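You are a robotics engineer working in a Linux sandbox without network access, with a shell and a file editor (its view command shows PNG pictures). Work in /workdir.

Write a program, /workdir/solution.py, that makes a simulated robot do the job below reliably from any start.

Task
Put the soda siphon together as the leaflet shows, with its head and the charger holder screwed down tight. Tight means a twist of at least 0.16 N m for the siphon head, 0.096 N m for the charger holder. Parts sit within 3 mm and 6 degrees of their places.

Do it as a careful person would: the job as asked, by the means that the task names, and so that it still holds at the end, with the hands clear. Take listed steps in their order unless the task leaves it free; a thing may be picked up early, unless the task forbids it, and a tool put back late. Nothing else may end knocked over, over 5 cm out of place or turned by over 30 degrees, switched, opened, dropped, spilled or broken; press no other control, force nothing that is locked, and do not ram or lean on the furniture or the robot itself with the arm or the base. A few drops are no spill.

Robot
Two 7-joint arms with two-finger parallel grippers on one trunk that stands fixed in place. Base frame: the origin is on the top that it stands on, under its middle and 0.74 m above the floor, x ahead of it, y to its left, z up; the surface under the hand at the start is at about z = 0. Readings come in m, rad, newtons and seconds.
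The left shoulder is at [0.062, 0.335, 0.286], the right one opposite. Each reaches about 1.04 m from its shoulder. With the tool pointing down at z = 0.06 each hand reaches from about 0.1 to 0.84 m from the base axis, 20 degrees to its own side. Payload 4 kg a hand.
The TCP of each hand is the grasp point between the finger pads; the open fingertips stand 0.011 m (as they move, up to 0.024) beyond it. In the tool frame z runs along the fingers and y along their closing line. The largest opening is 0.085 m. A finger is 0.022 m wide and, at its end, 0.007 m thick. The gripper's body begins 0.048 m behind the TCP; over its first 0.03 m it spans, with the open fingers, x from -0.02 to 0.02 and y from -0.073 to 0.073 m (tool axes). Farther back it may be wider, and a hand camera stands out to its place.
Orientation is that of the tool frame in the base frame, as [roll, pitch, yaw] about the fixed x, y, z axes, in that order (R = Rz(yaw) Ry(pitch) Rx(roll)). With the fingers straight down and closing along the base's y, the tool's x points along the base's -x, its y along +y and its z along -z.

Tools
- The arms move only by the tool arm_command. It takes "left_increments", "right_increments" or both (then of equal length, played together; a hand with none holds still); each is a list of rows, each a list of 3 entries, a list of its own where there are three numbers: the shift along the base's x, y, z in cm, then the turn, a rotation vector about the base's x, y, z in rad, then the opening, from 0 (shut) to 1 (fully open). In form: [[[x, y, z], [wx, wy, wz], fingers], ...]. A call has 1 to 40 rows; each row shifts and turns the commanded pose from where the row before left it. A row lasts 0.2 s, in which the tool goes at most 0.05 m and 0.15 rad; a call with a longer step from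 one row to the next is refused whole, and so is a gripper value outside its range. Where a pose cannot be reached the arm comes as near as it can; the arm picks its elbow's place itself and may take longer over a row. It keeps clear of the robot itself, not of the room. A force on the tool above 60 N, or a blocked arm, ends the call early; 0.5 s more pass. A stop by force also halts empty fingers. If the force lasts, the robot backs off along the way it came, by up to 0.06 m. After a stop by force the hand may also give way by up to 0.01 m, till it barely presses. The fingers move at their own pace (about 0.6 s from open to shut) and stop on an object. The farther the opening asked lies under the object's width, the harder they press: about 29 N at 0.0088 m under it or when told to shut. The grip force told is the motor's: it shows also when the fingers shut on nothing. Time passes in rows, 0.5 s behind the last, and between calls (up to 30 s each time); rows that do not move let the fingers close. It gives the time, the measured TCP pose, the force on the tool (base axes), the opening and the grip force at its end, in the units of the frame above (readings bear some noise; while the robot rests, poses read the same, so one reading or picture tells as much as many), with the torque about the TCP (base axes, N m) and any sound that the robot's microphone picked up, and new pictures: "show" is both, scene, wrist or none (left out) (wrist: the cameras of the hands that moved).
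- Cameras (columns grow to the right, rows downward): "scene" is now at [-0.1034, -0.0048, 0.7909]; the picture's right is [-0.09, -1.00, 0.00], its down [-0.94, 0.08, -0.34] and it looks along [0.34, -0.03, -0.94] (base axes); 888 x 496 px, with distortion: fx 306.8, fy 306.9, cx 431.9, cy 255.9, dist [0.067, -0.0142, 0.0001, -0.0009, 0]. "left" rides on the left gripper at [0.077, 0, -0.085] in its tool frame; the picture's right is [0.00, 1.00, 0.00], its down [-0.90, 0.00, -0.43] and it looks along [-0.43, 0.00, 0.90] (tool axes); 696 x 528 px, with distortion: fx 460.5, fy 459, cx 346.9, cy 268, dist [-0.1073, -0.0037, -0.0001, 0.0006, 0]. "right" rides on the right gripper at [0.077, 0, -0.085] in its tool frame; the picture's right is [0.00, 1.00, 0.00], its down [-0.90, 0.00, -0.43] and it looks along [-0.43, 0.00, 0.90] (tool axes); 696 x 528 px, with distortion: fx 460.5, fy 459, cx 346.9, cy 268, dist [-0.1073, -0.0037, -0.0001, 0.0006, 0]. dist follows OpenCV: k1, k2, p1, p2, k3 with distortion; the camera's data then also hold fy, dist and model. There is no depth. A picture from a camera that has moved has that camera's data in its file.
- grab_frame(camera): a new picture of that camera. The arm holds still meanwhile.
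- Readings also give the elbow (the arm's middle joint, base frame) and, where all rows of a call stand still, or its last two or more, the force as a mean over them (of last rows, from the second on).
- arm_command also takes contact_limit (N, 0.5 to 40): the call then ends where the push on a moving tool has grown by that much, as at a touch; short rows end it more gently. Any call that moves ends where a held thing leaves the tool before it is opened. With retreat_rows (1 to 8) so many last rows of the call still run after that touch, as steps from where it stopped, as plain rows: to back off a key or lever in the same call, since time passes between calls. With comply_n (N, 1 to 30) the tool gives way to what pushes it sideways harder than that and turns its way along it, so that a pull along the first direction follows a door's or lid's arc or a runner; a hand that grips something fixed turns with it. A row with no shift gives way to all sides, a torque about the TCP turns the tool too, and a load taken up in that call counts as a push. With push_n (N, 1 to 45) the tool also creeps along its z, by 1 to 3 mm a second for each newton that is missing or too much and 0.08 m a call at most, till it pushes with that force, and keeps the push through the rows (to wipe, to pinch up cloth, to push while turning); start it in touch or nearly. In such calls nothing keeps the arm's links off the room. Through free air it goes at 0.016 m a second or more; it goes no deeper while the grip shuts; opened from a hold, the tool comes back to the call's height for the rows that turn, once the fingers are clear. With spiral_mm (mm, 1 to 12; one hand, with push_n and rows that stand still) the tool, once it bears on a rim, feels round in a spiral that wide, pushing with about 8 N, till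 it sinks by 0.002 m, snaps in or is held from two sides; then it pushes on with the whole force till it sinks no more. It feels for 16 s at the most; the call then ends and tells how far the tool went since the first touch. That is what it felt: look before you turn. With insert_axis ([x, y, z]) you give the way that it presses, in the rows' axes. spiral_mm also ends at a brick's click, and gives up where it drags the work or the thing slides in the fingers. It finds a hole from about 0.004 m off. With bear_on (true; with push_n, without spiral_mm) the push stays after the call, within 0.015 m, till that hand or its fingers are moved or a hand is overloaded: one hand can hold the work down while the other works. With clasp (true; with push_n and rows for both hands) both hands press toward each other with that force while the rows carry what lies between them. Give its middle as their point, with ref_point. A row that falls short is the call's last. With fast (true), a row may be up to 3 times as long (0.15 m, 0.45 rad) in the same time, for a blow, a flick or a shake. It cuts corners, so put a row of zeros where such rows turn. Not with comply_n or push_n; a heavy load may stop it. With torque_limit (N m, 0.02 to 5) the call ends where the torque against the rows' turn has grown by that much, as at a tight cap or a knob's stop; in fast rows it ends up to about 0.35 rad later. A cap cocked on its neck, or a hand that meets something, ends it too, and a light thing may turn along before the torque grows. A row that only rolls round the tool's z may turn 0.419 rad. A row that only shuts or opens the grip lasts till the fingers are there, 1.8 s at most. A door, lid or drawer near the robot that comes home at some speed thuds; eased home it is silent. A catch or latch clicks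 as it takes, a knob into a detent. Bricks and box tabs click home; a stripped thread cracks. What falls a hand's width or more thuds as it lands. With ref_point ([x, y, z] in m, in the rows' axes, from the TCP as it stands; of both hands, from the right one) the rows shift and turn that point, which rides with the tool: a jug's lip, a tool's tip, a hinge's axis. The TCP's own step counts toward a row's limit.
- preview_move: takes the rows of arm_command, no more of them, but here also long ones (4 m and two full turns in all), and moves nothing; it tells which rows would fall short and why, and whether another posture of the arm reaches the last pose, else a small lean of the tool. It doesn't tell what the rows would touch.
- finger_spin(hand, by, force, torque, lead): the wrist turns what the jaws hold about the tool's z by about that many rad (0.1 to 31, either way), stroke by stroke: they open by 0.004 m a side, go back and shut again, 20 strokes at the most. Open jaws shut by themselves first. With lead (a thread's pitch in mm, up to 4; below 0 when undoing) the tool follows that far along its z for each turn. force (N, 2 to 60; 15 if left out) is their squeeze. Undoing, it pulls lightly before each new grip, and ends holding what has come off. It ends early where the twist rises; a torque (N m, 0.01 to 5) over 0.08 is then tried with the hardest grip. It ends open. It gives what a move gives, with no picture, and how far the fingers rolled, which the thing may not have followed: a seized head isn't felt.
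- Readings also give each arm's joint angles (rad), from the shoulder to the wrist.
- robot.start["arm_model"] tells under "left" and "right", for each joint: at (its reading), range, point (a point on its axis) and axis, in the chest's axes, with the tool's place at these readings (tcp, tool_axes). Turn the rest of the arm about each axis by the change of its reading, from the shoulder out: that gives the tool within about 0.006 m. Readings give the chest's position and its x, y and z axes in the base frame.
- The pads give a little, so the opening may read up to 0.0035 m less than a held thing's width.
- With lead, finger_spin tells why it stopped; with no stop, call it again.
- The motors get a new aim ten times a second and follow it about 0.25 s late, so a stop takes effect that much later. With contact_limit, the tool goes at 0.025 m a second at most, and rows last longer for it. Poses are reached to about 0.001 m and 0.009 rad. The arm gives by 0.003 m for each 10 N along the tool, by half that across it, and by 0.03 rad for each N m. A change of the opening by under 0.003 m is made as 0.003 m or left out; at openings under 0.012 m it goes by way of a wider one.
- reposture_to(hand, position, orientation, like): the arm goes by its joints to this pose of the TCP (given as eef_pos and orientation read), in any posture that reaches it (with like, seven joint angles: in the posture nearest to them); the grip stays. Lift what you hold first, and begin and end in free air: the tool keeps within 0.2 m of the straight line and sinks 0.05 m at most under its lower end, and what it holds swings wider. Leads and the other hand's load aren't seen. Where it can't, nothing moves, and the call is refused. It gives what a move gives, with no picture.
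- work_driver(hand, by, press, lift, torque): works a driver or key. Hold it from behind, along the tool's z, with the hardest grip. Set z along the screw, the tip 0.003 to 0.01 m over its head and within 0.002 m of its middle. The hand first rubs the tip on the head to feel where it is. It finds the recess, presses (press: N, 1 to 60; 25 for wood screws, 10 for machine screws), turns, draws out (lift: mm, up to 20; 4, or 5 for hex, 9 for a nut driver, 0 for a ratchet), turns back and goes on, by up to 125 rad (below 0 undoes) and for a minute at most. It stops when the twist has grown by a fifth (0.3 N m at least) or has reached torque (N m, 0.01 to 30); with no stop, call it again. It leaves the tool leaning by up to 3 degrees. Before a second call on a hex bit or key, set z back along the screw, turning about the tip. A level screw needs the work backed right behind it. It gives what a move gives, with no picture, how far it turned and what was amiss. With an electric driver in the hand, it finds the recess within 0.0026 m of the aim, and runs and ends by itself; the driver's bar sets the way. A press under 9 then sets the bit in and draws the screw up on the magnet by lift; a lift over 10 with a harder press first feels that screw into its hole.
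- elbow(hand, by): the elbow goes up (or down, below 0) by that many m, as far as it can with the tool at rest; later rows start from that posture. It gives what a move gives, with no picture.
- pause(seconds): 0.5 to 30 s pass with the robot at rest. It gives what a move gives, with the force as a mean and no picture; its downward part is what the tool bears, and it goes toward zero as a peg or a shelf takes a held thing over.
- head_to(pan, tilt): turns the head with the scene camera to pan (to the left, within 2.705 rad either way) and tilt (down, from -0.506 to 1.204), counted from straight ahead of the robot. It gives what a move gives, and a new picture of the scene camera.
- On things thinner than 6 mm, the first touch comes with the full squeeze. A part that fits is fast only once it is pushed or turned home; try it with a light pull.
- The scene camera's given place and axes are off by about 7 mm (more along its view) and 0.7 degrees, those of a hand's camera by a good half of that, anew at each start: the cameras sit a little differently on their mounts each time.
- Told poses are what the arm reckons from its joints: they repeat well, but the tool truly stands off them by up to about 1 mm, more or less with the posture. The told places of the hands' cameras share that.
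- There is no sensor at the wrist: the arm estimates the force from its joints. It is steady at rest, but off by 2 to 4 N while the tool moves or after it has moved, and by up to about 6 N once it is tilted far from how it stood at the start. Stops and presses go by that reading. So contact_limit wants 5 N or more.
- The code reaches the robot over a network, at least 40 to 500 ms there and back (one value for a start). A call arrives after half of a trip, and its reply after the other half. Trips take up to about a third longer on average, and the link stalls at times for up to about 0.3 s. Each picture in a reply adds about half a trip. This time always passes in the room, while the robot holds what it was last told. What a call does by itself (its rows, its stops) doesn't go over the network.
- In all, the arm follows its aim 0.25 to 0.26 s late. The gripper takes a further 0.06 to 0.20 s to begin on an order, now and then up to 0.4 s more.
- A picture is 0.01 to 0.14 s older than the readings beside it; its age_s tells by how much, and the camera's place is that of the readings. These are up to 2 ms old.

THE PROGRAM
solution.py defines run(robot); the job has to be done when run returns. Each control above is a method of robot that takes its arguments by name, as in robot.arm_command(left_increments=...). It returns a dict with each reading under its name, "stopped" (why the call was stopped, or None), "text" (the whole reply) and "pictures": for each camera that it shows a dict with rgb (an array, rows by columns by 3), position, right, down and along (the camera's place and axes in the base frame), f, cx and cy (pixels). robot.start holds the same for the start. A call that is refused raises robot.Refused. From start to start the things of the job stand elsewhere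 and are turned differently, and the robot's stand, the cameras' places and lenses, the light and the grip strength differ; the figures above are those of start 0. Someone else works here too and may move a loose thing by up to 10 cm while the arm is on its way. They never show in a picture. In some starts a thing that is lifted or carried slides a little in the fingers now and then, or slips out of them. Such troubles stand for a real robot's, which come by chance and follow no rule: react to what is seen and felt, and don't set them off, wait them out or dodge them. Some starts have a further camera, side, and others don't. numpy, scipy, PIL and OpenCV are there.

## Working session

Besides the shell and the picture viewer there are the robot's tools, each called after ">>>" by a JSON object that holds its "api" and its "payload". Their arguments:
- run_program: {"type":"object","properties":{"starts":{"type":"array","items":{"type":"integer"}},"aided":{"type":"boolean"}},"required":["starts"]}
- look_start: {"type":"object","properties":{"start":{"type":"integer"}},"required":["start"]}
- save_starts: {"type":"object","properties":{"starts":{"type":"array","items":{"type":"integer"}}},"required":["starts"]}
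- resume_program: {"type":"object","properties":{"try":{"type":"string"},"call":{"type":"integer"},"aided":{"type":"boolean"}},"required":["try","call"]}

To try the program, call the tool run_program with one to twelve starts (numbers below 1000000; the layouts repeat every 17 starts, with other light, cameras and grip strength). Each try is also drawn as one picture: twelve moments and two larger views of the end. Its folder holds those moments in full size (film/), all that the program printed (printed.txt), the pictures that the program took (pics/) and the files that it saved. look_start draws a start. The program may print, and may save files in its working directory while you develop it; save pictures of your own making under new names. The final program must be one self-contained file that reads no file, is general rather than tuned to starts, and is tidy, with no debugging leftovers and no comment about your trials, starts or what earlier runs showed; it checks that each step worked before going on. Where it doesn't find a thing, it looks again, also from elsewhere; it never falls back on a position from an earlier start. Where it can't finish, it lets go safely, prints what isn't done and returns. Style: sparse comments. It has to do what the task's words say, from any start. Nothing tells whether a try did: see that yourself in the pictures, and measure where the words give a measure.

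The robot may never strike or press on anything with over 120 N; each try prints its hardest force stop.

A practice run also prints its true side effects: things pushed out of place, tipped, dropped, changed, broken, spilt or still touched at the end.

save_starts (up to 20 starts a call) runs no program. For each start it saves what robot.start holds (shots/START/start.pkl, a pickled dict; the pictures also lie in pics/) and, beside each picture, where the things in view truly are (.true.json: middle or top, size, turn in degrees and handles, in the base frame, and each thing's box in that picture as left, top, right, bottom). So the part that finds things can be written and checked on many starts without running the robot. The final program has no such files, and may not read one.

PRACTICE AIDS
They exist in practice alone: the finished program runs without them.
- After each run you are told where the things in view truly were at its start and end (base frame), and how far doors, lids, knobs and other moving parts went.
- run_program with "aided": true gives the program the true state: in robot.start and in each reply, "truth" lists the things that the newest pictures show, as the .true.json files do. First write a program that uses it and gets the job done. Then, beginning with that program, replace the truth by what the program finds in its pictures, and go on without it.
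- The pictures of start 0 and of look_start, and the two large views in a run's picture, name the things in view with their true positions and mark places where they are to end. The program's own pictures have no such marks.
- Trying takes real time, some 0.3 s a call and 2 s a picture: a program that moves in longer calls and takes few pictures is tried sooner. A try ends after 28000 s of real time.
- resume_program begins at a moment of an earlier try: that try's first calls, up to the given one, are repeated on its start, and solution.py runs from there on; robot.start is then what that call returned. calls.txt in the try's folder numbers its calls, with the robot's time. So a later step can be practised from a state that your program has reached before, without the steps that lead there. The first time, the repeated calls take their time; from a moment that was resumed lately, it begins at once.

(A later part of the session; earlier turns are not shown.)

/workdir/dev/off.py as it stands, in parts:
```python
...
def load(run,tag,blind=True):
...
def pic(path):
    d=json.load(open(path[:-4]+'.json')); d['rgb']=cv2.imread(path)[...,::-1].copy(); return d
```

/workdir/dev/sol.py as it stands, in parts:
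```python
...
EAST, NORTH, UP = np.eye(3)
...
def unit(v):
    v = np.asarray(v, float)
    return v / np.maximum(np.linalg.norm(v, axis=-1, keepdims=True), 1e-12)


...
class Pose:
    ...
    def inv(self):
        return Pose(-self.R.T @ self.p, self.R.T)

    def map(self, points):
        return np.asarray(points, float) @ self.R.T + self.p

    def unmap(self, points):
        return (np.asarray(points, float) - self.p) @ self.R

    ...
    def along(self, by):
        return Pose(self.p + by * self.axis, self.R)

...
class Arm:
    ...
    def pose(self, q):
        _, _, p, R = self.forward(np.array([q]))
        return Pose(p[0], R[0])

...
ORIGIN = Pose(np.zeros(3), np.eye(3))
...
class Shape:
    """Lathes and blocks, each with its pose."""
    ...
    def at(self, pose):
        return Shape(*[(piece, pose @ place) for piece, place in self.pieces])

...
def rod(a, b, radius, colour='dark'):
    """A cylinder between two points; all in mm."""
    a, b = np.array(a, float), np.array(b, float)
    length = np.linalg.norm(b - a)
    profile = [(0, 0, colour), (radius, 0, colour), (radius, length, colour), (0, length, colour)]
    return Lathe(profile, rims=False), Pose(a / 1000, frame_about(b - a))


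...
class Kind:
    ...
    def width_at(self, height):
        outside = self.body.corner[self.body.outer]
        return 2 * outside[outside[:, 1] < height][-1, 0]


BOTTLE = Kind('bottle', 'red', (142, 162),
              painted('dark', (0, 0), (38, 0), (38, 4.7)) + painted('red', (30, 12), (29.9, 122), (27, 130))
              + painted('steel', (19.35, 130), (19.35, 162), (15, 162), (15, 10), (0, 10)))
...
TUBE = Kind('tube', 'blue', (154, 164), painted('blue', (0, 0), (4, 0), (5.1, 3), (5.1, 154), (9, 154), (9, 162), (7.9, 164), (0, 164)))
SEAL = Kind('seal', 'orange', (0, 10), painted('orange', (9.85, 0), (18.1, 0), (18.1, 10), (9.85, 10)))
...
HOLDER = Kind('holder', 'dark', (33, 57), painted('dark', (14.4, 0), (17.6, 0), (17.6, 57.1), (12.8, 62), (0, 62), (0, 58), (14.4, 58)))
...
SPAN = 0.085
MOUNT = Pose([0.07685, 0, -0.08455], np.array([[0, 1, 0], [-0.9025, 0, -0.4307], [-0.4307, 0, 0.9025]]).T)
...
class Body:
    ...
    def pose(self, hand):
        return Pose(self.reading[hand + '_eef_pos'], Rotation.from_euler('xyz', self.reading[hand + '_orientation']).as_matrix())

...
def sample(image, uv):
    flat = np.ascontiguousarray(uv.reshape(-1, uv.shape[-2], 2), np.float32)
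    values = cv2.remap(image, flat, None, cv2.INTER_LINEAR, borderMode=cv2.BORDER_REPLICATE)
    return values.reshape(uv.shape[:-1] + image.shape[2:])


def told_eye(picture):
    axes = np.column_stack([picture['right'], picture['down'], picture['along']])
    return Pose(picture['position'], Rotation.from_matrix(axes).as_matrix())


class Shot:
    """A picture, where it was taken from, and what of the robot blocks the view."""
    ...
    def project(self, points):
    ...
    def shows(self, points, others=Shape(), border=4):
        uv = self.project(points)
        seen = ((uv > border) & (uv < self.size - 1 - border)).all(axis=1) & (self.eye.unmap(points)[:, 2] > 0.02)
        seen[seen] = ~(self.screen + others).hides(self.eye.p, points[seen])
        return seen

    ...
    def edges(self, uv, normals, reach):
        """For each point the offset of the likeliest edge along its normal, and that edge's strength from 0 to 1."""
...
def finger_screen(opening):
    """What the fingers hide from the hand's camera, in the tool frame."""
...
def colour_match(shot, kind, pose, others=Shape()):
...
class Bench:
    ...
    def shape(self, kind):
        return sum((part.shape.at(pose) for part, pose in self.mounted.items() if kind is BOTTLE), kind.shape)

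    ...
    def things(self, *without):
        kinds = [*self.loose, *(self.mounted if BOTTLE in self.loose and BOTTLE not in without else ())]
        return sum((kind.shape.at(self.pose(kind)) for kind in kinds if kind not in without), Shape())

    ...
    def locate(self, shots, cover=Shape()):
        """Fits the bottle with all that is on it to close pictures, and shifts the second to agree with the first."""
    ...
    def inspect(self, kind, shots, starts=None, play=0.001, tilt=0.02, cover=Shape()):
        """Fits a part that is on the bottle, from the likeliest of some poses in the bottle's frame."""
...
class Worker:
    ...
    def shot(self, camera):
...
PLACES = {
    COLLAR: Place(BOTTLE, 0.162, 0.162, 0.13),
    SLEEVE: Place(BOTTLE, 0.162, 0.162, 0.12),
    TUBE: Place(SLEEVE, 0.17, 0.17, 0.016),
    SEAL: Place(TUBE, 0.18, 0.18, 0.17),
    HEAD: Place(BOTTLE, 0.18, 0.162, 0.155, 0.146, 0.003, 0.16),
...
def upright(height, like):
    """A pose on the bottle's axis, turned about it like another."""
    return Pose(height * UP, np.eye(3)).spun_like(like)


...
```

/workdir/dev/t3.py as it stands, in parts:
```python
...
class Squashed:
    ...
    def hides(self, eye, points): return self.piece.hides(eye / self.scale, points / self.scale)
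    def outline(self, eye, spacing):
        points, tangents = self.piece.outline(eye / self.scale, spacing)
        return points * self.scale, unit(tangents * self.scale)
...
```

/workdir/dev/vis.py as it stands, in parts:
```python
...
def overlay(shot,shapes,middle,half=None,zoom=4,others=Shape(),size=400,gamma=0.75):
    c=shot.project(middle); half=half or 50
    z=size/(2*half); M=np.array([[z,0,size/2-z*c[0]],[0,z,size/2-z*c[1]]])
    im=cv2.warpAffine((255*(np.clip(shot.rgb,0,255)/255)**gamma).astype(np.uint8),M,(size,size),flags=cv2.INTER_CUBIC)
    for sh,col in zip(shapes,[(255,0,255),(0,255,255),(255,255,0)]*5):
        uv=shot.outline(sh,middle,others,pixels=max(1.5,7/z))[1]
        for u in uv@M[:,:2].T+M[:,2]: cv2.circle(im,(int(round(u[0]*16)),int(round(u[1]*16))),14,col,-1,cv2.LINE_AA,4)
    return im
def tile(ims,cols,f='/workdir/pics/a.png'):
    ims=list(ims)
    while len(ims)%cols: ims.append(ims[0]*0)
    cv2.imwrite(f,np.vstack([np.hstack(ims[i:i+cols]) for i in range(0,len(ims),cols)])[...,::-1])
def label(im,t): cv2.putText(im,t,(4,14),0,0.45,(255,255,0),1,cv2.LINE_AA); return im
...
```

View /workdir/pics/a.png

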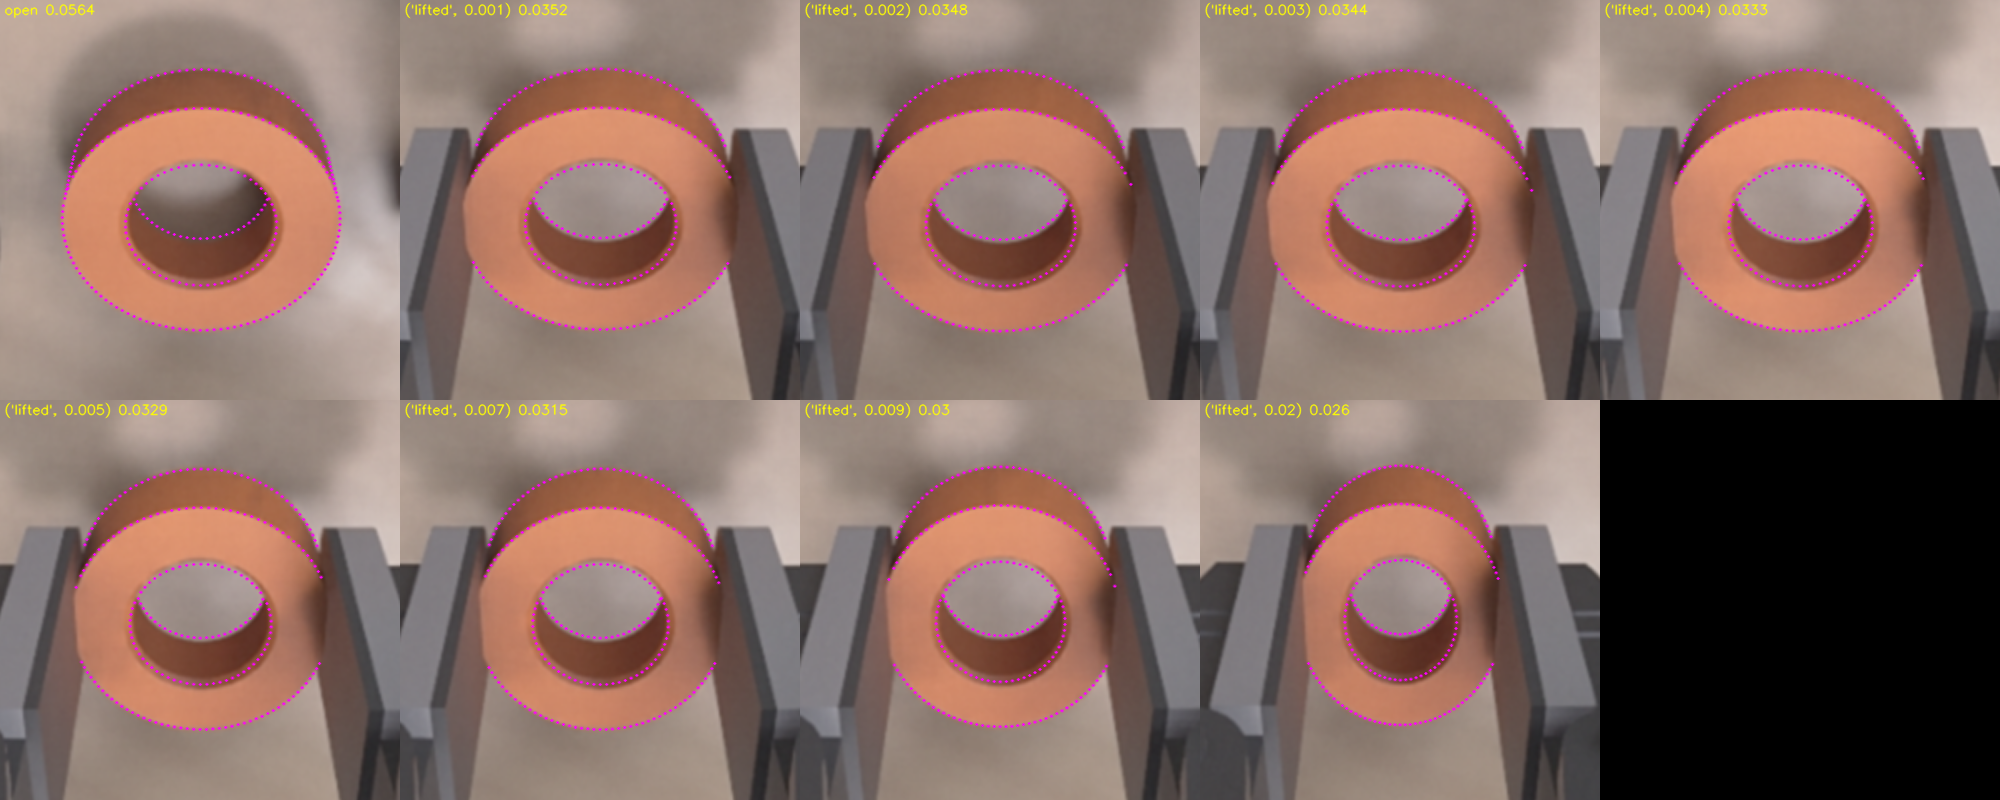

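```bash
cd /workdir; cat > dev/pairs.py <<'E'
from off import *
import re
def frames(run):
    d=glob.glob(f'/workdir/runs/{run}*')[0]
    calls=[l.split() for l in open(d+'/calls.txt') if l[0].isdigit()]
    grabs=[int(c[0]) for c in calls if c[3] in('grab_frame','head_to')]
    pics=[f for f in sorted(glob.glob(d+'/pics/*.png'),key=lambda f:int(f.split('/')[-1].split('_')[0])) if not f.split('/')[-1].startswith('000')]
    assert len(grabs)==len(pics),(len(grabs),len(pics))
    return d,dict(zip(grabs,pics))
def shots_at(job,files,openings):
    P=[pic(f) for f in files]; H=[f[:-4].split('_')[-1] for f in files]; T=[told_eye(p)@MOUNT.inv() for p in P]; out=[]
    for p,h,t in zip(P,H,T):
        scr=Shape()
        for tt,op in zip(T,openings): scr+=finger_screen(op).at(tt)+Shape(rod(tt.along(-0.05).p*1000,tt.along(-0.25).p*1000,40))
        s=Shot(p,t@job.mount[h],scr,t); s.gains=job.gains[h]; out.append(s)
    return out
if __name__=='__main__':
    for s in range(100,112):
        d,F=frames(f'021_start{s}'); txt=open(d+'/printed.txt').read()
        print(s,[(m[0],m[1],[F[c].split('/')[-1] for c in sorted(F) if c<=int(m[1])][-2:]) for m in re.findall(r'DUMP (\w+) [\d.]+ calls (\d+)',txt)])
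E
cd dev; python3 pairs.py; cd ..; grep -h -E 'inspect' runs/021*/printed.txt | awk '{k=$2; for(i=1;i<=NF;i++){if($i=="col")c=$(i+1); if($i=="sup")s=$(i+1)}; a[k]=a[k]" "s"/"c} END{for(k in a)print k,a[k]}' | cut -c1-900
```

```text
100 [('collar', '75', ['089_right.png', '090_left.png']), ('sleeve', '113', ['133_right.png', '134_left.png']), ('tube', '149', ['173_left.png', '174_right.png']), ('seal', '192', ['220_left.png', '221_right.png']), ('head', '271', ['304_left.png', '309_right.png']), ('charger', '308', ['346_right.png', '347_left.png']), ('holder', '412', ['453_left.png', '457_right.png'])]
101 [('collar', '118', ['137_left.png', '138_right.png']), ('sleeve', '156', ['179_right.png', '180_left.png']), ('tube', '322', ['353_left.png', '354_right.png']), ('seal', '362', ['396_left.png', '397_right.png']), ('head', '445', ['483_left.png', '487_right.png']), ('charger', '488', ['531_right.png', '532_left.png']), ('holder', '571', ['615_left.png', '619_right.png'])]
102 [('collar', '82', ['098_right.png', '099_left.png'])]
103 [('collar', '71', ['084_right.png', '085_left.png']), ('sleeve', '116', ['135_left.png', '136_right.png']), ('tube', '152', ['175_left.png', '176_right.png']), ('seal', '195', ['222_left.png', '223_right.png']), ('head', '288', ['322_left.png', '326_right.png']), ('charger', '325', ['364_right.png', '365_left.png']), ('holder', '401', ['443_left.png', '447_right.png'])]
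104 [('collar', '102', ['122_left.png', '123_right.png']), ('sleeve', '143', ['168_left.png', '169_right.png']), ('tube', '179', ['207_left.png', '208_right.png'])]
105 [('collar', '86', ['101_right.png', '102_left.png']), ('sleeve', '139', ['161_left.png', '162_right.png']), ('tube', '186', ['215_left.png', '216_right.png']), ('seal', '231', ['263_left.png', '264_right.png'])]
106 [('collar', '98', ['116_left.png', '117_right.png']), ('sleeve', '137', ['160_right.png', '161_left.png']), ('tube', '180', ['207_left.png', '208_right.png']), ('seal', '320', ['355_right.png', '356_left.png']), ('head', '399', ['439_left.png', '443_right.png']), ('charger', '442', ['486_right.png', '487_left.png']), ('holder', '516', ['562_left.png', '566_right.png'])]
107 [('collar', '89', ['107_right.png', '108_left.png']), ('sleeve', '127', ['150_right.png', '151_left.png']), ('tube', '171', ['199_left.png', '200_right.png']), ('seal', '214', ['245_left.png', '246_right.png']), ('head', '291', ['327_left.png', '332_right.png']), ('charger', '334', ['375_right.png', '376_left.png']), ('holder', '416', ['460_left.png', '464_right.png'])]
108 [('collar', '80', ['093_left.png', '094_right.png']), ('sleeve', '124', ['142_left.png', '143_right.png']), ('tube', '166', ['188_left.png', '189_right.png']), ('seal', '217', ['244_right.png', '245_left.png']), ('head', '291', ['324_left.png', '328_right.png']), ('charger', '331', ['369_right.png', '370_left.png'])]
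109 [('collar', '90', ['108_left.png', '109_right.png']), ('sleeve', '145', ['169_left.png', '170_right.png']), ('tube', '181', ['209_left.png', '210_right.png']), ('seal', '218', ['249_left.png', '250_right.png']), ('head', '302', ['338_left.png', '343_right.png']), ('charger', '339', ['380_right.png', '381_left.png']), ('holder', '475', ['521_left.png', '525_right.png'])]
110 [('collar', '95', ['111_left.png', '112_right.png']), ('sleeve', '133', ['153_right.png', '154_left.png']), ('tube', '170', ['194_left.png', '195_right.png']), ('seal', '213', ['240_left.png', '241_right.png']), ('head', '294', ['326_left.png', '330_right.png']), ('charger', '331', ['368_right.png', '369_left.png']), ('holder', '407', ['446_left.png', '450_right.png'])]
111 [('collar', '71', ['084_right.png', '085_left.png']), ('sleeve', '110', ['129_right.png', '130_left.png']), ('tube', '150', ['175_left.png', '176_right.png']), ('seal', '194', ['222_left.png', '223_right.png']), ('head', '270', ['304_left.png', '308_right.png']), ('charger', '313', ['352_right.png', '353_left.png'])]
tube  0.72/0.90 0.73/0.83 0.75/0.76 0.67/0.79 0.67/0.58 0.75/0.94 0.63/0.90 0.73/0.89 0.80/0.91 0.71/0.96 0.77/0.82
holder  0.61/0.97 0.79/0.93 0.79/0.93 0.78/0.92 0.78/0.92 0.74/0.95 0.76/0.94 0.76/0.96 0.66/0.95 0.73/0.92 0.73/0.93 0.73/0.92 0.73/0.93 0.72/0.85 0.70/0.93 0.71/0.89 0.76/0.93 0.70/0.95 0.72/0.94 0.73/0.94 0.74/0.94 0.74/0.94 0.73/0.99 0.74/0.97 0.77/0.95 0.70/0.99 0.78/0.94 0.79/0.91 0.78/0.94 0.77/0.92 0.75/0.98 0.77/0.98 0.80/0.96 0.68/0.99 0.67/0.94 0.67/0.95 0.68/0.94 0.67/0.94 0.68/0.94 0.68/0.94 0.79/0.96 0.65/0.95 0.74/0.91 0.72/0.91 0.73/0.90 0.72/0.92 0.72/0.92 0.73/0.91 0.74/0.89 0.77/0.97 0.61/0.98 0.79/0.92 0.72/0.77 0.72/0.75 0.72/0.74 0.63/0.85 0.62/0.85 0.67/0.96
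charger  0.74/0.98 0.80/0.98 0.79/0.99 0.78/0.95 0.71/0.97 0.75/0.96 0.76/0.96 0.74/0.97 0.75/0.98
seal  0.71/0.97 0.72/0.66 0.67/0.45 0.68/0.29 0.68/0.29 0.57/0.46 0.44/0.00 0.49/0.00 0.75/0.99 0.61/0.95 0.68/1.00 0.73/0.98 0.68/0.99 0.70/0.94
head  0.60/0.92 0.64/0.81 0.65/0.72 0.65/0.76 0.73/0.77 0.65/0.67 0.65/0.66 0.59/0.84 0.61/0.93 0.57/0.69 0.61/0.61 0.61/0.53 0.62/0.50 0.59/0.85 0.61/0.88 0.54/0.84 0.64/0.90 0.60/0.59 0.61/0.62 0.60/0.64 0.68/0.84 0.61/0.88 0.59/0.66 0.61/0.86 0.66/0.94 0.61/0.72 0.62/0.82 0.65/0.69 0.62/0.77 0.64/0.69 0.64/0.67 0.62/0.86 0.59/0.93 0.56/0.85 0.59/0.52 0.57/0.54 0.56/0.67 0.58/0.83 0.59/0.75 0.52/0.74 0.64/0.91 0.63/0.87 0.63/0.88 0.63/0.87 0.61/0.88 0.66/0.83 0.63/0.71 0.60/0.85 0.70/0.96 0.61/0.80 0.63/0.66 0.64/0.69 0.67/0.58 0.70/0.72 0.74/0.66 0.73/0.87 0.63/0.92 0.61/0.72 0.62/0.87 0.62/0.87 0.72/0.89 0.62/0.89 0.63/0.90 0.51/0.87 0.65/0.93 0.59/0.75 0.61/0.87 0.61/0.82 0.67/0.84 0.59/0.85 0.64/0.78 0.60/0.85
sleeve  0.57/0.99 0.56/0.91 0.35/1.00 0.33/1.00 0.52/0.99 0.48/1.00 0.48/1.00 0.43/1.00 0.42/1.00 0.69/0.97 0.56/0.97 0.59/0.99 0.60/1.00 0.63/0.93 0.47/1.00 0.47/1.00
collar  0.76/0.93 0.71/0.95 0.74/0.90 0.81/0.88 0.74/0.86 0.68/0.92 0.78/0.90 0.79/1.00 0.77/0.87 0.81/0.91 0.70/0.96 0.78/0.93
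```

```bash
cd /workdir; cat > dev/t4.py <<'E'
from pairs import *
order=list(PLACES); W={k:k.width_at(k.band.mean()) for k in order}
def lies(shot,shape,middle,others,only=None):
    pts,uv,n,_=shot.outline(shape,middle,others,3)
    if only is not None:
        keep=only.hides(shot.eye.p,pts); pts,uv,n=pts[keep],uv[keep],n[keep]
    if len(uv)<5: return np.nan,len(uv)
    off,st=shot.edges(uv,n,1.5); return float(np.mean(st*np.exp(-0.5*(off/1.2)**2))),len(uv)
def test(job,kind,shots,tag):
    B=job.bench; place=PLACES[kind]; pose=B.mounted.pop(kind,None) or upright(place.rest,ORIGIN)
    ok=B.locate(shots,kind.shape.at(B.loose[BOTTLE]@pose)); B.mounted[kind]=pose
    lowest=place.tight or place.rest
    f=B.inspect(kind,shots,[upright(z,pose) for z in np.arange(lowest-0.002,place.rest+0.004,0.002)],tilt=0.03)
    part=kind.shape.at(f.pose); mid=f.pose.map(kind.body.middle); under=B.things(kind)
    own=[lies(s,part,mid,under) for s in shots]; hid=[lies(s,under,mid,Shape(),part) for s in shots]
    col=[colour_match(s,kind,f.pose,under) for s in shots]
    print(tag,kind.name,ok,f'sup {f.support:.2f} z {B.loose[BOTTLE].unmap(f.pose.p)[2]*1000:.1f} col',np.round(col,2),'own',np.round([o[0] for o in own],2),'hid',np.round([o[0] for o in hid],2),[o[1] for o in hid],flush=True)
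cases=[]
for s in range(100,112):
    run=f'021_start{s}'; d,F=frames(run); txt=open(d+'/printed.txt').read()
    last=lambda c:[F[i] for i in sorted(F) if i<=c][-2:]
    for name,c in re.findall(r'DUMP (\w+) [\d.]+ calls (\d+)',txt):
        k=K[name]; ops=[W[k]+0.014,SPAN] if not PLACES[k].twist else [SPAN,SPAN]
        cases.append((k,run,name,last(int(c)),ops,'YES'))
        if k is not HOLDER: cases.append((order[order.index(k)+1],run,name,last(int(c)),ops,'no '))
    for name,c in re.findall(r"SETBACK Setback the (\w+) is not where it was t [\d.]+ calls (\d+) \['seat', 'verify'",txt):
        k=K[name]; cases.append((k,run,order[order.index(k)-1].name,last(int(c)),[W[k]+0.014,SPAN],'no!' if s==106 else 'YES!'))
for k,run,state,files,ops,tag in sorted(cases,key=lambda c:(order.index(c[0]),c[5])):
    if k.name not in sys.argv[1:]: continue
    job=load(run,state); test(job,k,shots_at(job,files,ops),f'{run[-3:]} {tag}')
E
cd dev; (python3 t4.py sleeve tube seal > /tmp/a.txt &  python3 t4.py collar head charger holder > /tmp/b.txt; wait); cat /tmp/a.txt /tmp/b.txt
```

```text
100 YES sleeve True sup 0.57 z 119.9 col [0.89 0.99] own [0.73 0.41] hid [0.09 0.14] [122, 84]
101 YES sleeve True sup 0.56 z 120.1 col [0.91 0.88] own [0.63 0.55] hid [0.03 0.12] [128, 96]
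103 YES sleeve True sup 0.52 z 119.9 col [0.99 0.98] own [0.54 0.52] hid [0.08 0.08] [126, 88]
104 YES sleeve True sup 0.48 z 119.9 col [0.93 1.  ] own [0.52 0.47] hid [0.07 0.06] [116, 100]
105 YES sleeve True sup 0.43 z 120.5 col [1. 1.] own [0.62 0.21] hid [0.1  0.05] [113, 83]
106 YES sleeve True sup 0.69 z 120.0 col [0.82 0.97] own [0.76 0.62] hid [0.1  0.16] [160, 87]
107 YES sleeve True sup 0.56 z 120.1 col [0.97 0.95] own [0.58 0.61] hid [0.08 0.08] [142, 93]
108 YES sleeve True sup 0.59 z 120.3 col [0.91 0.99] own [0.72 0.44] hid [0.08 0.13] [124, 87]
109 YES sleeve True sup 0.60 z 120.2 col [0.89 1.  ] own [0.74 0.46] hid [0.15 0.1 ] [119, 84]
110 YES sleeve True sup 0.63 z 120.1 col [0.76 0.93] own [0.75 0.5 ] hid [0.05 0.17] [125, 89]
111 YES sleeve True sup 0.47 z 120.0 col [1.   0.96] own [0.5  0.46] hid [0.06 0.12] [125, 87]
102 YES! sleeve True sup 0.35 z 120.2 col [1. 1.] own [0.45 0.28] hid [0.06 0.08] [124, 89]
100 no  sleeve True sup 0.30 z 121.0 col [0.37 0.57] own [0.38 0.24] hid [0.72 0.38] [146, 86]
101 no  sleeve True sup 0.32 z 117.4 col [0.25 0.75] own [0.37 0.31] hid [0.71 0.43] [141, 96]
102 no  sleeve True sup 0.30 z 121.0 col [0.4  0.69] own [0.31 0.37] hid [0.43 0.46] [162, 49]
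103 no  sleeve True sup 0.22 z 121.6 col [0.28 0.41] own [0.24 0.23] hid [0.79 0.5 ] [144, 114]
104 no  sleeve True sup 0.31 z 120.0 col [0.35 0.36] own [0.31 0.36] hid [0.78 0.5 ] [143, 97]
105 no  sleeve True sup 0.26 z 121.4 col [0.44 0.79] own [0.27 0.28] hid [0.51 0.51] [146, 81]
106 no  sleeve True sup 0.35 z 118.0 col [0.46 0.49] own [0.45 0.24] hid [0.48 0.44] [202, 81]
107 no  sleeve True sup 0.29 z 120.7 col [0.35 0.31] own [0.25 0.47] hid [0.46 0.48] [156, 75]
108 no  sleeve True sup 0.39 z 118.0 col [0.43 0.57] own [0.47 0.29] hid [0.55 0.38] [189, 88]
109 no  sleeve True sup 0.47 z 117.2 col [0.44 0.68] own [0.58 0.36] hid [0.4  0.49] [196, 87]
110 no  sleeve True sup 0.25 z 122.6 col [0.12 0.18] own [0.26 0.28] hid [0.66 0.56] [136, 89]
111 no  sleeve True sup 0.48 z 118.4 col [0.28 0.55] own [0.66 0.3 ] hid [0.7  0.72] [194, 97]
100 YES tube True sup 0.72 z 15.7 col [0.83 0.9 ] own [0.72 0.81] hid [0.13 0.25] [23, 30]
101 YES tube True sup 0.73 z 15.5 col [0.77 0.83] own [0.72 0.8 ] hid [0.17 0.21] [22, 30]
103 YES tube True sup 0.75 z 15.4 col [0.49 0.76] own [0.78 0.77] hid [0.17 0.27] [23, 28]
104 YES tube True sup 0.67 z 15.7 col [0.72 0.79] own [0.67 0.77] hid [0.28 0.19] [22, 30]
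105 YES tube True sup 0.66 z 15.9 col [0.58 0.47] own [0.64 0.79] hid [0.25 0.35] [22, 30]
106 YES tube True sup 0.75 z 15.6 col [0.85 0.94] own [0.8  0.73] hid [0.27 0.21] [23, 30]
107 YES tube True sup 0.63 z 16.2 col [0.81 0.9 ] own [0.72 0.56] hid [0.06 0.32] [23, 29]
108 YES tube True sup 0.73 z 16.1 col [0.83 0.9 ] own [0.84 0.64] hid [0.23 0.23] [22, 30]
109 YES tube True sup 0.80 z 15.8 col [0.84 0.91] own [0.84 0.77] hid [0.26 0.25] [22, 31]
110 YES tube True sup 0.71 z 16.2 col [0.85 0.96] own [0.68 0.83] hid [0.06 0.37] [23, 30]
111 YES tube True sup 0.77 z 15.6 col [0.82 0.51] own [0.76 0.88] hid [0.2  0.31] [23, 33]
100 no  tube True sup 0.17 z 19.6 col [0. 0.] own [0.14 0.23] hid [0.62 0.33] [23, 19]
101 no  tube True sup 0.15 z 16.6 col [0. 0.] own [0.13 0.25] hid [0.29 0.44] [16, 30]
103 no  tube True sup 0.18 z 14.3 col [0. 0.] own [0.24 0.18] hid [0.36 0.4 ] [42, 29]
104 no  tube True sup 0.15 z 16.5 col [0. 0.] own [0.19 0.12] hid [0.22 0.38] [25, 30]
105 no  tube True sup 0.16 z 17.6 col [0. 0.] own [0.42 0.05] hid [0.4  0.05] [41, 30]
106 no  tube True sup 0.13 z 16.1 col [0. 0.] own [0.13 0.16] hid [0.78 0.43] [24, 25]
107 no  tube True sup 0.22 z 13.5 col [0. 0.] own [0.27 0.21] hid [0.24 0.61] [32, 20]
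108 no  tube True sup 0.18 z 9.9 col [0. 0.] own [0.15 0.27] hid [0.93 0.42] [23, 26]
109 no  tube True sup 0.22 z 13.6 col [0. 0.] own [0.25 0.19] hid [0.64 0.44] [23, 24]
110 no  tube True sup 0.16 z 13.1 col [0. 0.] own [0.2  0.09] hid [0.3  0.45] [23, 32]
111 no  tube True sup 0.14 z 14.4 col [0. 0.] own [0.13 0.17] hid [0.37 0.48] [44, 31]
100 YES seal True sup 0.71 z 170.2 col [0.88 0.97] own [0.73 0.72] hid [0.11 0.18] [70, 53]
101 YES seal True sup 0.71 z 170.3 col [0.66 0.53] own [0.72 0.76] hid [0.14 0.22] [112, 63]
103 YES seal True sup 0.67 z 170.0 col [0.45 0.38] own [0.69 0.7 ] hid [0.21 0.11] [84, 46]
105 YES seal True sup 0.57 z 170.0 col [0.16 0.46] own [0.59 0.62] hid [0.15 0.34] [83, 69]
106 YES seal True sup 0.75 z 170.1 col [0.98 0.99] own [0.75 0.79] hid [0.09 0.14] [82, 48]
107 YES seal True sup 0.61 z 170.6 col [0.93 0.95] own [0.59 0.73] hid [0.15 0.19] [87, 54]
108 YES seal True sup 0.68 z 169.7 col [1.   0.95] own [0.77 0.66] hid [0.16 0.17] [97, 47]
109 YES seal True sup 0.73 z 170.3 col [0.98 0.94] own [0.82 0.67] hid [0.13 0.17] [68, 50]
110 YES seal True sup 0.69 z 170.4 col [0.99 0.95] own [0.72 0.71] hid [0.36 0.17] [96, 53]
111 YES seal True sup 0.70 z 170.3 col [0.94 0.94] own [0.7  0.76] hid [0.24 0.14] [106, 46]
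104 YES! seal True sup 0.68 z 170.1 col [0.29 0.11] own [0.72 0.68] hid [0.14 0.28] [67, 76]
100 no  seal True sup 0.24 z 168.5 col [0. 0.] own [0.27 0.27] hid [0.59 0.67] [114, 45]
101 no  seal True sup 0.35 z 166.8 col [0. 0.] own [0.49 0.22] hid [0.6  0.83] [132, 46]
103 no  seal True sup 0.42 z 165.1 col [0. 0.] own [0.6  0.19] hid [0.3  0.63] [134, 66]
104 no  seal True sup 0.34 z 165.7 col [0. 0.] own [0.46 0.18] hid [0.49 0.77] [111, 45]
105 no  seal True sup 0.37 z 168.5 col [0. 0.] own [0.46 0.28] hid [0.49 0.5 ] [170, 61]
106 no  seal True sup 0.31 z 167.7 col [0. 0.] own [0.45 0.18] hid [0.73 0.74] [134, 56]
107 no  seal True sup 0.29 z 168.2 col [0. 0.] own [0.36 0.23] hid [0.29 0.6 ] [120, 55]
108 no  seal True sup 0.33 z 167.9 col [0. 0.] own [0.5  0.14] hid [0.56 0.58] [118, 56]
109 no  seal True sup 0.41 z 166.4 col [0. 0.] own [0.56 0.18] hid [0.75 0.66] [99, 40]
110 no  seal True sup 0.30 z 167.9 col [0. 0.] own [0.38 0.25] hid [0.4  0.63] [117, 51]
111 no  seal True sup 0.25 z 169.5 col [0. 0.] own [0.3  0.28] hid [0.58 0.83] [137, 53]
106 no! seal True sup 0.45 z 168.2 col [0. 0.] own [0.6  0.32] hid [0.66 0.79] [135, 57]
100 YES collar True sup 0.76 z 130.4 col [0.7  0.93] own [0.83 0.71] hid [0.25 0.13] [122, 71]
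101 YES collar True sup 0.71 z 130.8 col [0.97 0.84] own [0.75 0.7 ] hid [0.41 0.13] [152, 71]
102 YES collar True sup 0.73 z 129.9 col [0.71 0.89] own [0.79 0.71] hid [0.22 0.15] [126, 64]
103 YES collar True sup 0.82 z 130.6 col [0.82 0.88] own [0.83 0.81] hid [0.24 0.22] [117, 68]
104 YES collar True sup 0.74 z 130.5 col [0.75 0.86] own [0.74 0.74] hid [0.22 0.12] [113, 67]
105 YES collar True sup 0.67 z 129.9 col [0.79 0.92] own [0.66 0.72] hid [0.15 0.14] [103, 68]
106 YES collar True sup 0.78 z 131.1 col [0.73 0.9 ] own [0.85 0.71] hid [0.24 0.13] [169, 69]
107 YES collar True sup 0.79 z 130.6 col [1.   0.95] own [0.84 0.74] hid [0.22 0.24] [167, 99]
108 YES collar True sup 0.77 z 130.9 col [0.81 0.86] own [0.84 0.68] hid [0.27 0.16] [162, 70]
109 YES collar True sup 0.80 z 130.7 col [0.76 0.91] own [0.9  0.72] hid [0.18 0.1 ] [232, 71]
110 YES collar True sup 0.70 z 130.0 col [0.96 0.89] own [0.7  0.74] hid [0.19 0.23] [108, 69]
111 YES collar True sup 0.78 z 130.5 col [0.93 0.81] own [0.84 0.75] hid [0.31 0.13] [117, 66]
100 YES head True sup 0.59 z 145.5 col [0.61 0.84] own [0.57 0.65] hid [0.18 0.2 ] [337, 316]
101 YES head True sup 0.54 z 145.6 col [0.83 0.84] own [0.6  0.56] hid [0.12 0.15] [303, 307]
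103 YES head True sup 0.62 z 145.6 col [0.86 0.57] own [0.69 0.57] hid [0.17 0.2 ] [333, 340]
106 YES head True sup 0.62 z 145.5 col [0.86 0.63] own [0.64 0.65] hid [0.16 0.18] [321, 327]
107 YES head True sup 0.52 z 145.6 col [0.74 0.68] own [0.53 0.58] hid [0.15 0.25] [309, 338]
108 YES head True sup 0.60 z 145.6 col [0.82 0.85] own [0.66 0.58] hid [0.19 0.16] [317, 309]
109 YES head True sup 0.73 z 145.6 col [0.66 0.87] own [0.73 0.77] hid [0.14 0.15] [344, 317]
110 YES head True sup 0.51 z 145.5 col [0.87 0.69] own [0.54 0.54] hid [0.17 0.19] [332, 312]
111 YES head True sup 0.61 z 145.8 col [0.81 0.85] own [0.65 0.6 ] hid [0.17 0.1 ] [314, 310]
100 no  head True sup 0.13 z 158.4 col [0.39 0.22] own [0.18 0.09] hid [0.35 0.51] [449, 272]
101 no  head True sup 0.11 z 154.4 col [0.19 0.19] own [0.14 0.11] hid [0.39 0.48] [527, 341]
103 no  head True sup 0.09 z 152.0 col [0.25 0.33] own [0.11 0.09] hid [0.47 0.52] [561, 306]
105 no  head True sup 0.13 z 143.9 col [0.33 0.35] own [0.15 0.14] hid [0.4 0.5] [659, 339]
106 no  head True sup 0.12 z 144.5 col [0.15 0.37] own [0.14 0.14] hid [0.65 0.64] [625, 381]
107 no  head True sup 0.10 z 143.5 col [0.16 0.25] own [0.13 0.08] hid [0.41 0.49] [651, 356]
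108 no  head True sup 0.17 z 153.0 col [0.11 0.37] own [0.19 0.18] hid [0.51 0.57] [604, 351]
109 no  head True sup 0.15 z 150.0 col [0.54 0.2 ] own [0.19 0.13] hid [0.51 0.57] [473, 293]
110 no  head True sup 0.16 z 149.9 col [0.44 0.18] own [0.21 0.13] hid [0.57 0.51] [451, 343]
111 no  head True sup 0.11 z 150.2 col [0.25 0.23] own [0.1  0.16] hid [0.46 0.57] [534, 315]
100 YES charger True sup 0.74 z 196.8 col [0.98 0.92] own [0.71 0.85] hid [0.1  0.08] [46, 28]
101 YES charger True sup 0.80 z 197.0 col [0.98 0.75] own [0.79 0.84] hid [0.09 0.1 ] [46, 28]
103 YES charger True sup 0.79 z 196.5 col [0.99 0.97] own [0.75 0.87] hid [0.1  0.14] [47, 28]
106 YES charger True sup 0.78 z 197.3 col [0.95 0.91] own [0.81 0.82] hid [0.16 0.11] [87, 28]
107 YES charger True sup 0.71 z 196.9 col [0.98 0.95] own [0.7  0.78] hid [0.13 0.1 ] [57, 27]
108 YES charger True sup 0.75 z 196.6 col [0.96 0.95] own [0.64 0.91] hid [0.12 0.17] [68, 36]
109 YES charger True sup 0.76 z 198.0 col [0.96 0.93] own [0.85 0.68] hid [0.12 0.15] [64, 28]
110 YES charger True sup 0.74 z 196.2 col [0.96 0.97] own [0.72 0.76] hid [0.21 0.13] [56, 28]
111 YES charger True sup 0.75 z 196.6 col [0.98 0.86] own [0.73 0.81] hid [0.08 0.1 ] [47, 28]
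100 no  charger True sup 0.14 z 202.9 col [0.27 0.13] own [0.18 0.14] hid [0.43 0.6 ] [27, 25]
101 no  charger True sup 0.10 z 200.3 col [0.13 0.11] own [0.13 0.06] hid [0.51 0.54] [26, 27]
103 no  charger True sup 0.19 z 192.6 col [0.28 0.15] own [0.33 0.09] hid [0.7  0.61] [28, 39]
106 no  charger True sup 0.09 z 201.1 col [0.35 0.08] own [0.1  0.07] hid [0.59 0.69] [26, 30]
107 no  charger True sup 0.07 z 195.4 col [0.1  0.17] own [0.09 0.06] hid [0.74 0.61] [27, 27]
108 no  charger True sup 0.27 z 198.7 col [0.14 0.13] own [0.31 0.23] hid [0.69 0.63] [32, 33]
109 no  charger True sup 0.18 z 201.3 col [0.21 0.11] own [0.14 0.23] hid [0.82 0.66] [27, 32]
110 no  charger True sup 0.12 z 201.5 col [0.13 0.08] own [0.16 0.09] hid [0.5  0.55] [26, 26]
111 no  charger True sup 0.32 z 201.5 col [0.1  0.12] own [0.33 0.34] hid [0.67 0.76] [40, 27]
100 YES holder True sup 0.76 z 208.5 col [0.92 0.96] own [0.83 0.75] hid [0.05 0.07] [140, 134]
101 YES holder True sup 0.76 z 208.5 col [0.93 0.91] own [0.77 0.77] hid [0.03 0.04] [143, 142]
103 YES holder True sup 0.77 z 208.5 col [0.82 0.95] own [0.79 0.82] hid [0.06 0.05] [139, 149]
106 YES holder True sup 0.80 z 208.5 col [0.88 0.96] own [0.82 0.83] hid [0.05 0.05] [142, 143]
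107 YES holder True sup 0.79 z 208.5 col [0.89 0.96] own [0.87 0.74] hid [0.08 0.05] [151, 136]
109 YES holder True sup 0.77 z 208.7 col [0.95 0.97] own [0.8  0.82] hid [0.1  0.06] [132, 137]
110 YES holder True sup 0.66 z 208.3 col [0.96 0.96] own [0.78 0.61] hid [0.05 0.11] [140, 135]
100 no  holder True sup 0.16 z 209.1 col [0.18 0.24] own [0.13 0.27] hid [0.7  0.61] [216, 144]
101 no  holder True sup 0.11 z 210.0 col [0.07 0.18] own [0.11 0.14] hid [0.58 0.62] [230, 141]
103 no  holder True sup 0.10 z 209.2 col [0.19 0.32] own [0.08 0.14] hid [0.59 0.53] [222, 146]
106 no  holder True sup 0.09 z 218.4 col [0.06 0.47] own [0.14 0.02] hid [0.61 0.64] [228, 128]
107 no  holder True sup 0.09 z 206.9 col [0.06 0.33] own [0.1  0.09] hid [0.58 0.61] [248, 149]
108 no  holder True sup 0.10 z 209.1 col [0.15 0.31] own [0.12 0.09] hid [0.56 0.7 ] [207, 142]
109 no  holder True sup 0.11 z 207.4 col [0.01 0.43] own [0.13 0.1 ] hid [0.74 0.64] [261, 136]
110 no  holder True sup 0.14 z 206.3 col [0.14 0.18] own [0.14 0.18] hid [0.6  0.65] [228, 144]
111 no  holder True sup 0.13 z 208.6 col [0.14 0.22] own [0.11 0.17] hid [0.58 0.69] [228, 141]
```

```bash
cd /workdir; cat > dev/t5.py <<'E'
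from pairs import *
from vis import overlay,tile,label
ims=[]
for s,state,c in ((104,'tube',216),(105,'seal',231),(103,'seal',195),(101,'seal',362),(105,'tube',186)):
    run=f'021_start{s}'; d,F=frames(run); job=load(run,state); B=job.bench
    k=SEAL if c!=186 else TUBE
    for sh in shots_at(job,[F[i] for i in sorted(F) if i<=c][-2:],[0.05,SPAN]):
        pose=B.loose[BOTTLE]@upright(PLACES[k].rest,ORIGIN); pts,n,_=k.skin; pts=pose.map(pts); seen=((unit(sh.eye.p-pts)*n).sum(1)>0.3); seen[seen]=sh.shows(pts[seen],B.things(k)+k.shape.at(pose))
        rgb=sample(sh.rgb,sh.project(pts[seen])); hsv=cv2.cvtColor((rgb*sh.gains/255)[None].astype(np.float32),cv2.COLOR_RGB2HSV)[0]
        print(s,k.name,'gains',sh.gains,'rgb',np.percentile(rgb,[20,50,80],axis=0).round().tolist(),'hsv',np.percentile(hsv,[20,50,80],axis=0).round(2).tolist())
        ims.append(label(overlay(sh,[],pose.map(k.height*UP),half=110,gamma=1),str(s)))
tile(ims,5)
E
cd dev; python3 t5.py | sed 's/0000[0-9]*//g; s/9999[0-9]*//g'
```

```text
104 seal gains [0.94 1.   1.  ] rgb [[213.0, 120.0, 80.0], [253.0, 221.0, 193.0], [255.0, 238.0, 204.0]] hsv [[20.21, 0.15, 0.79], [45.59, 0.19, 0.93], [57.98, 0.64, 0.94]]
104 seal gains [0.96 1.   0.99] rgb [[222.0, 180.0, 149.0], [250.0, 206.0, 164.0], [251.0, 209.0, 170.0]] hsv [[31.91, 0.27, 0.83], [34.67, 0.32, 0.94], [37.4, 0.34, 0.94]]
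105 seal gains [0.95 1.   1.  ] rgb [[244.0, 174.0, 123.0], [254.0, 198.0, 145.0], [254.0, 205.0, 158.0]] hsv [[27.34, 0.34, 0.91], [33.09, 0.39, 0.95], [35.35, 0.46, 0.95]]
105 seal gains [1.01 1.   0.96] rgb [[237.0, 178.0, 132.0], [248.0, 198.0, 153.0], [250.0, 203.0, 165.0]] hsv [[25.91, 0.36, 0.94], [29.26, 0.42, 0.98], [30.89, 0.47, 0.99]]
103 seal gains [1.06 1.   0.94] rgb [[194.0, 145.0, 103.0], [211.0, 167.0, 123.0], [214.0, 187.0, 153.0]] hsv [[24.56, 0.35, 0.81], [27.87, 0.48, 0.87], [32.43, 0.54, 0.88]]
103 seal gains [0.99 1.   0.98] rgb [[211.0, 158.0, 108.0], [230.0, 177.0, 137.0], [232.0, 195.0, 158.0]] hsv [[24.88, 0.31, 0.82], [30.18, 0.4, 0.89], [33.22, 0.52, 0.9]]
101 seal gains [0.97 1.   0.96] rgb [[194.0, 127.0, 85.0], [227.0, 160.0, 122.0], [230.0, 171.0, 129.0]] hsv [[22.95, 0.42, 0.74], [26.41, 0.47, 0.86], [29.2, 0.55, 0.87]]
101 seal gains [0.96 1.   0.93] rgb [[195.0, 135.0, 102.0], [247.0, 170.0, 127.0], [251.0, 181.0, 139.0]] hsv [[23.52, 0.42, 0.73], [27.69, 0.49, 0.92], [29.32, 0.54, 0.94]]
105 tube gains [0.95 1.   1.  ] rgb [[125.0, 133.0, 189.0], [162.0, 209.0, 252.0], [171.0, 217.0, 254.0]] hsv [[203.66, 0.26, 0.74], [206.51, 0.35, 0.98], [219.89, 0.39, 0.99]]
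105 tube gains [1.01 1.   0.96] rgb [[83.0, 104.0, 154.0], [167.0, 188.0, 210.0], [209.0, 227.0, 251.0]] hsv [[202.99, 0.09, 0.58], [212.54, 0.18, 0.79], [219.88, 0.41, 0.94]]
```

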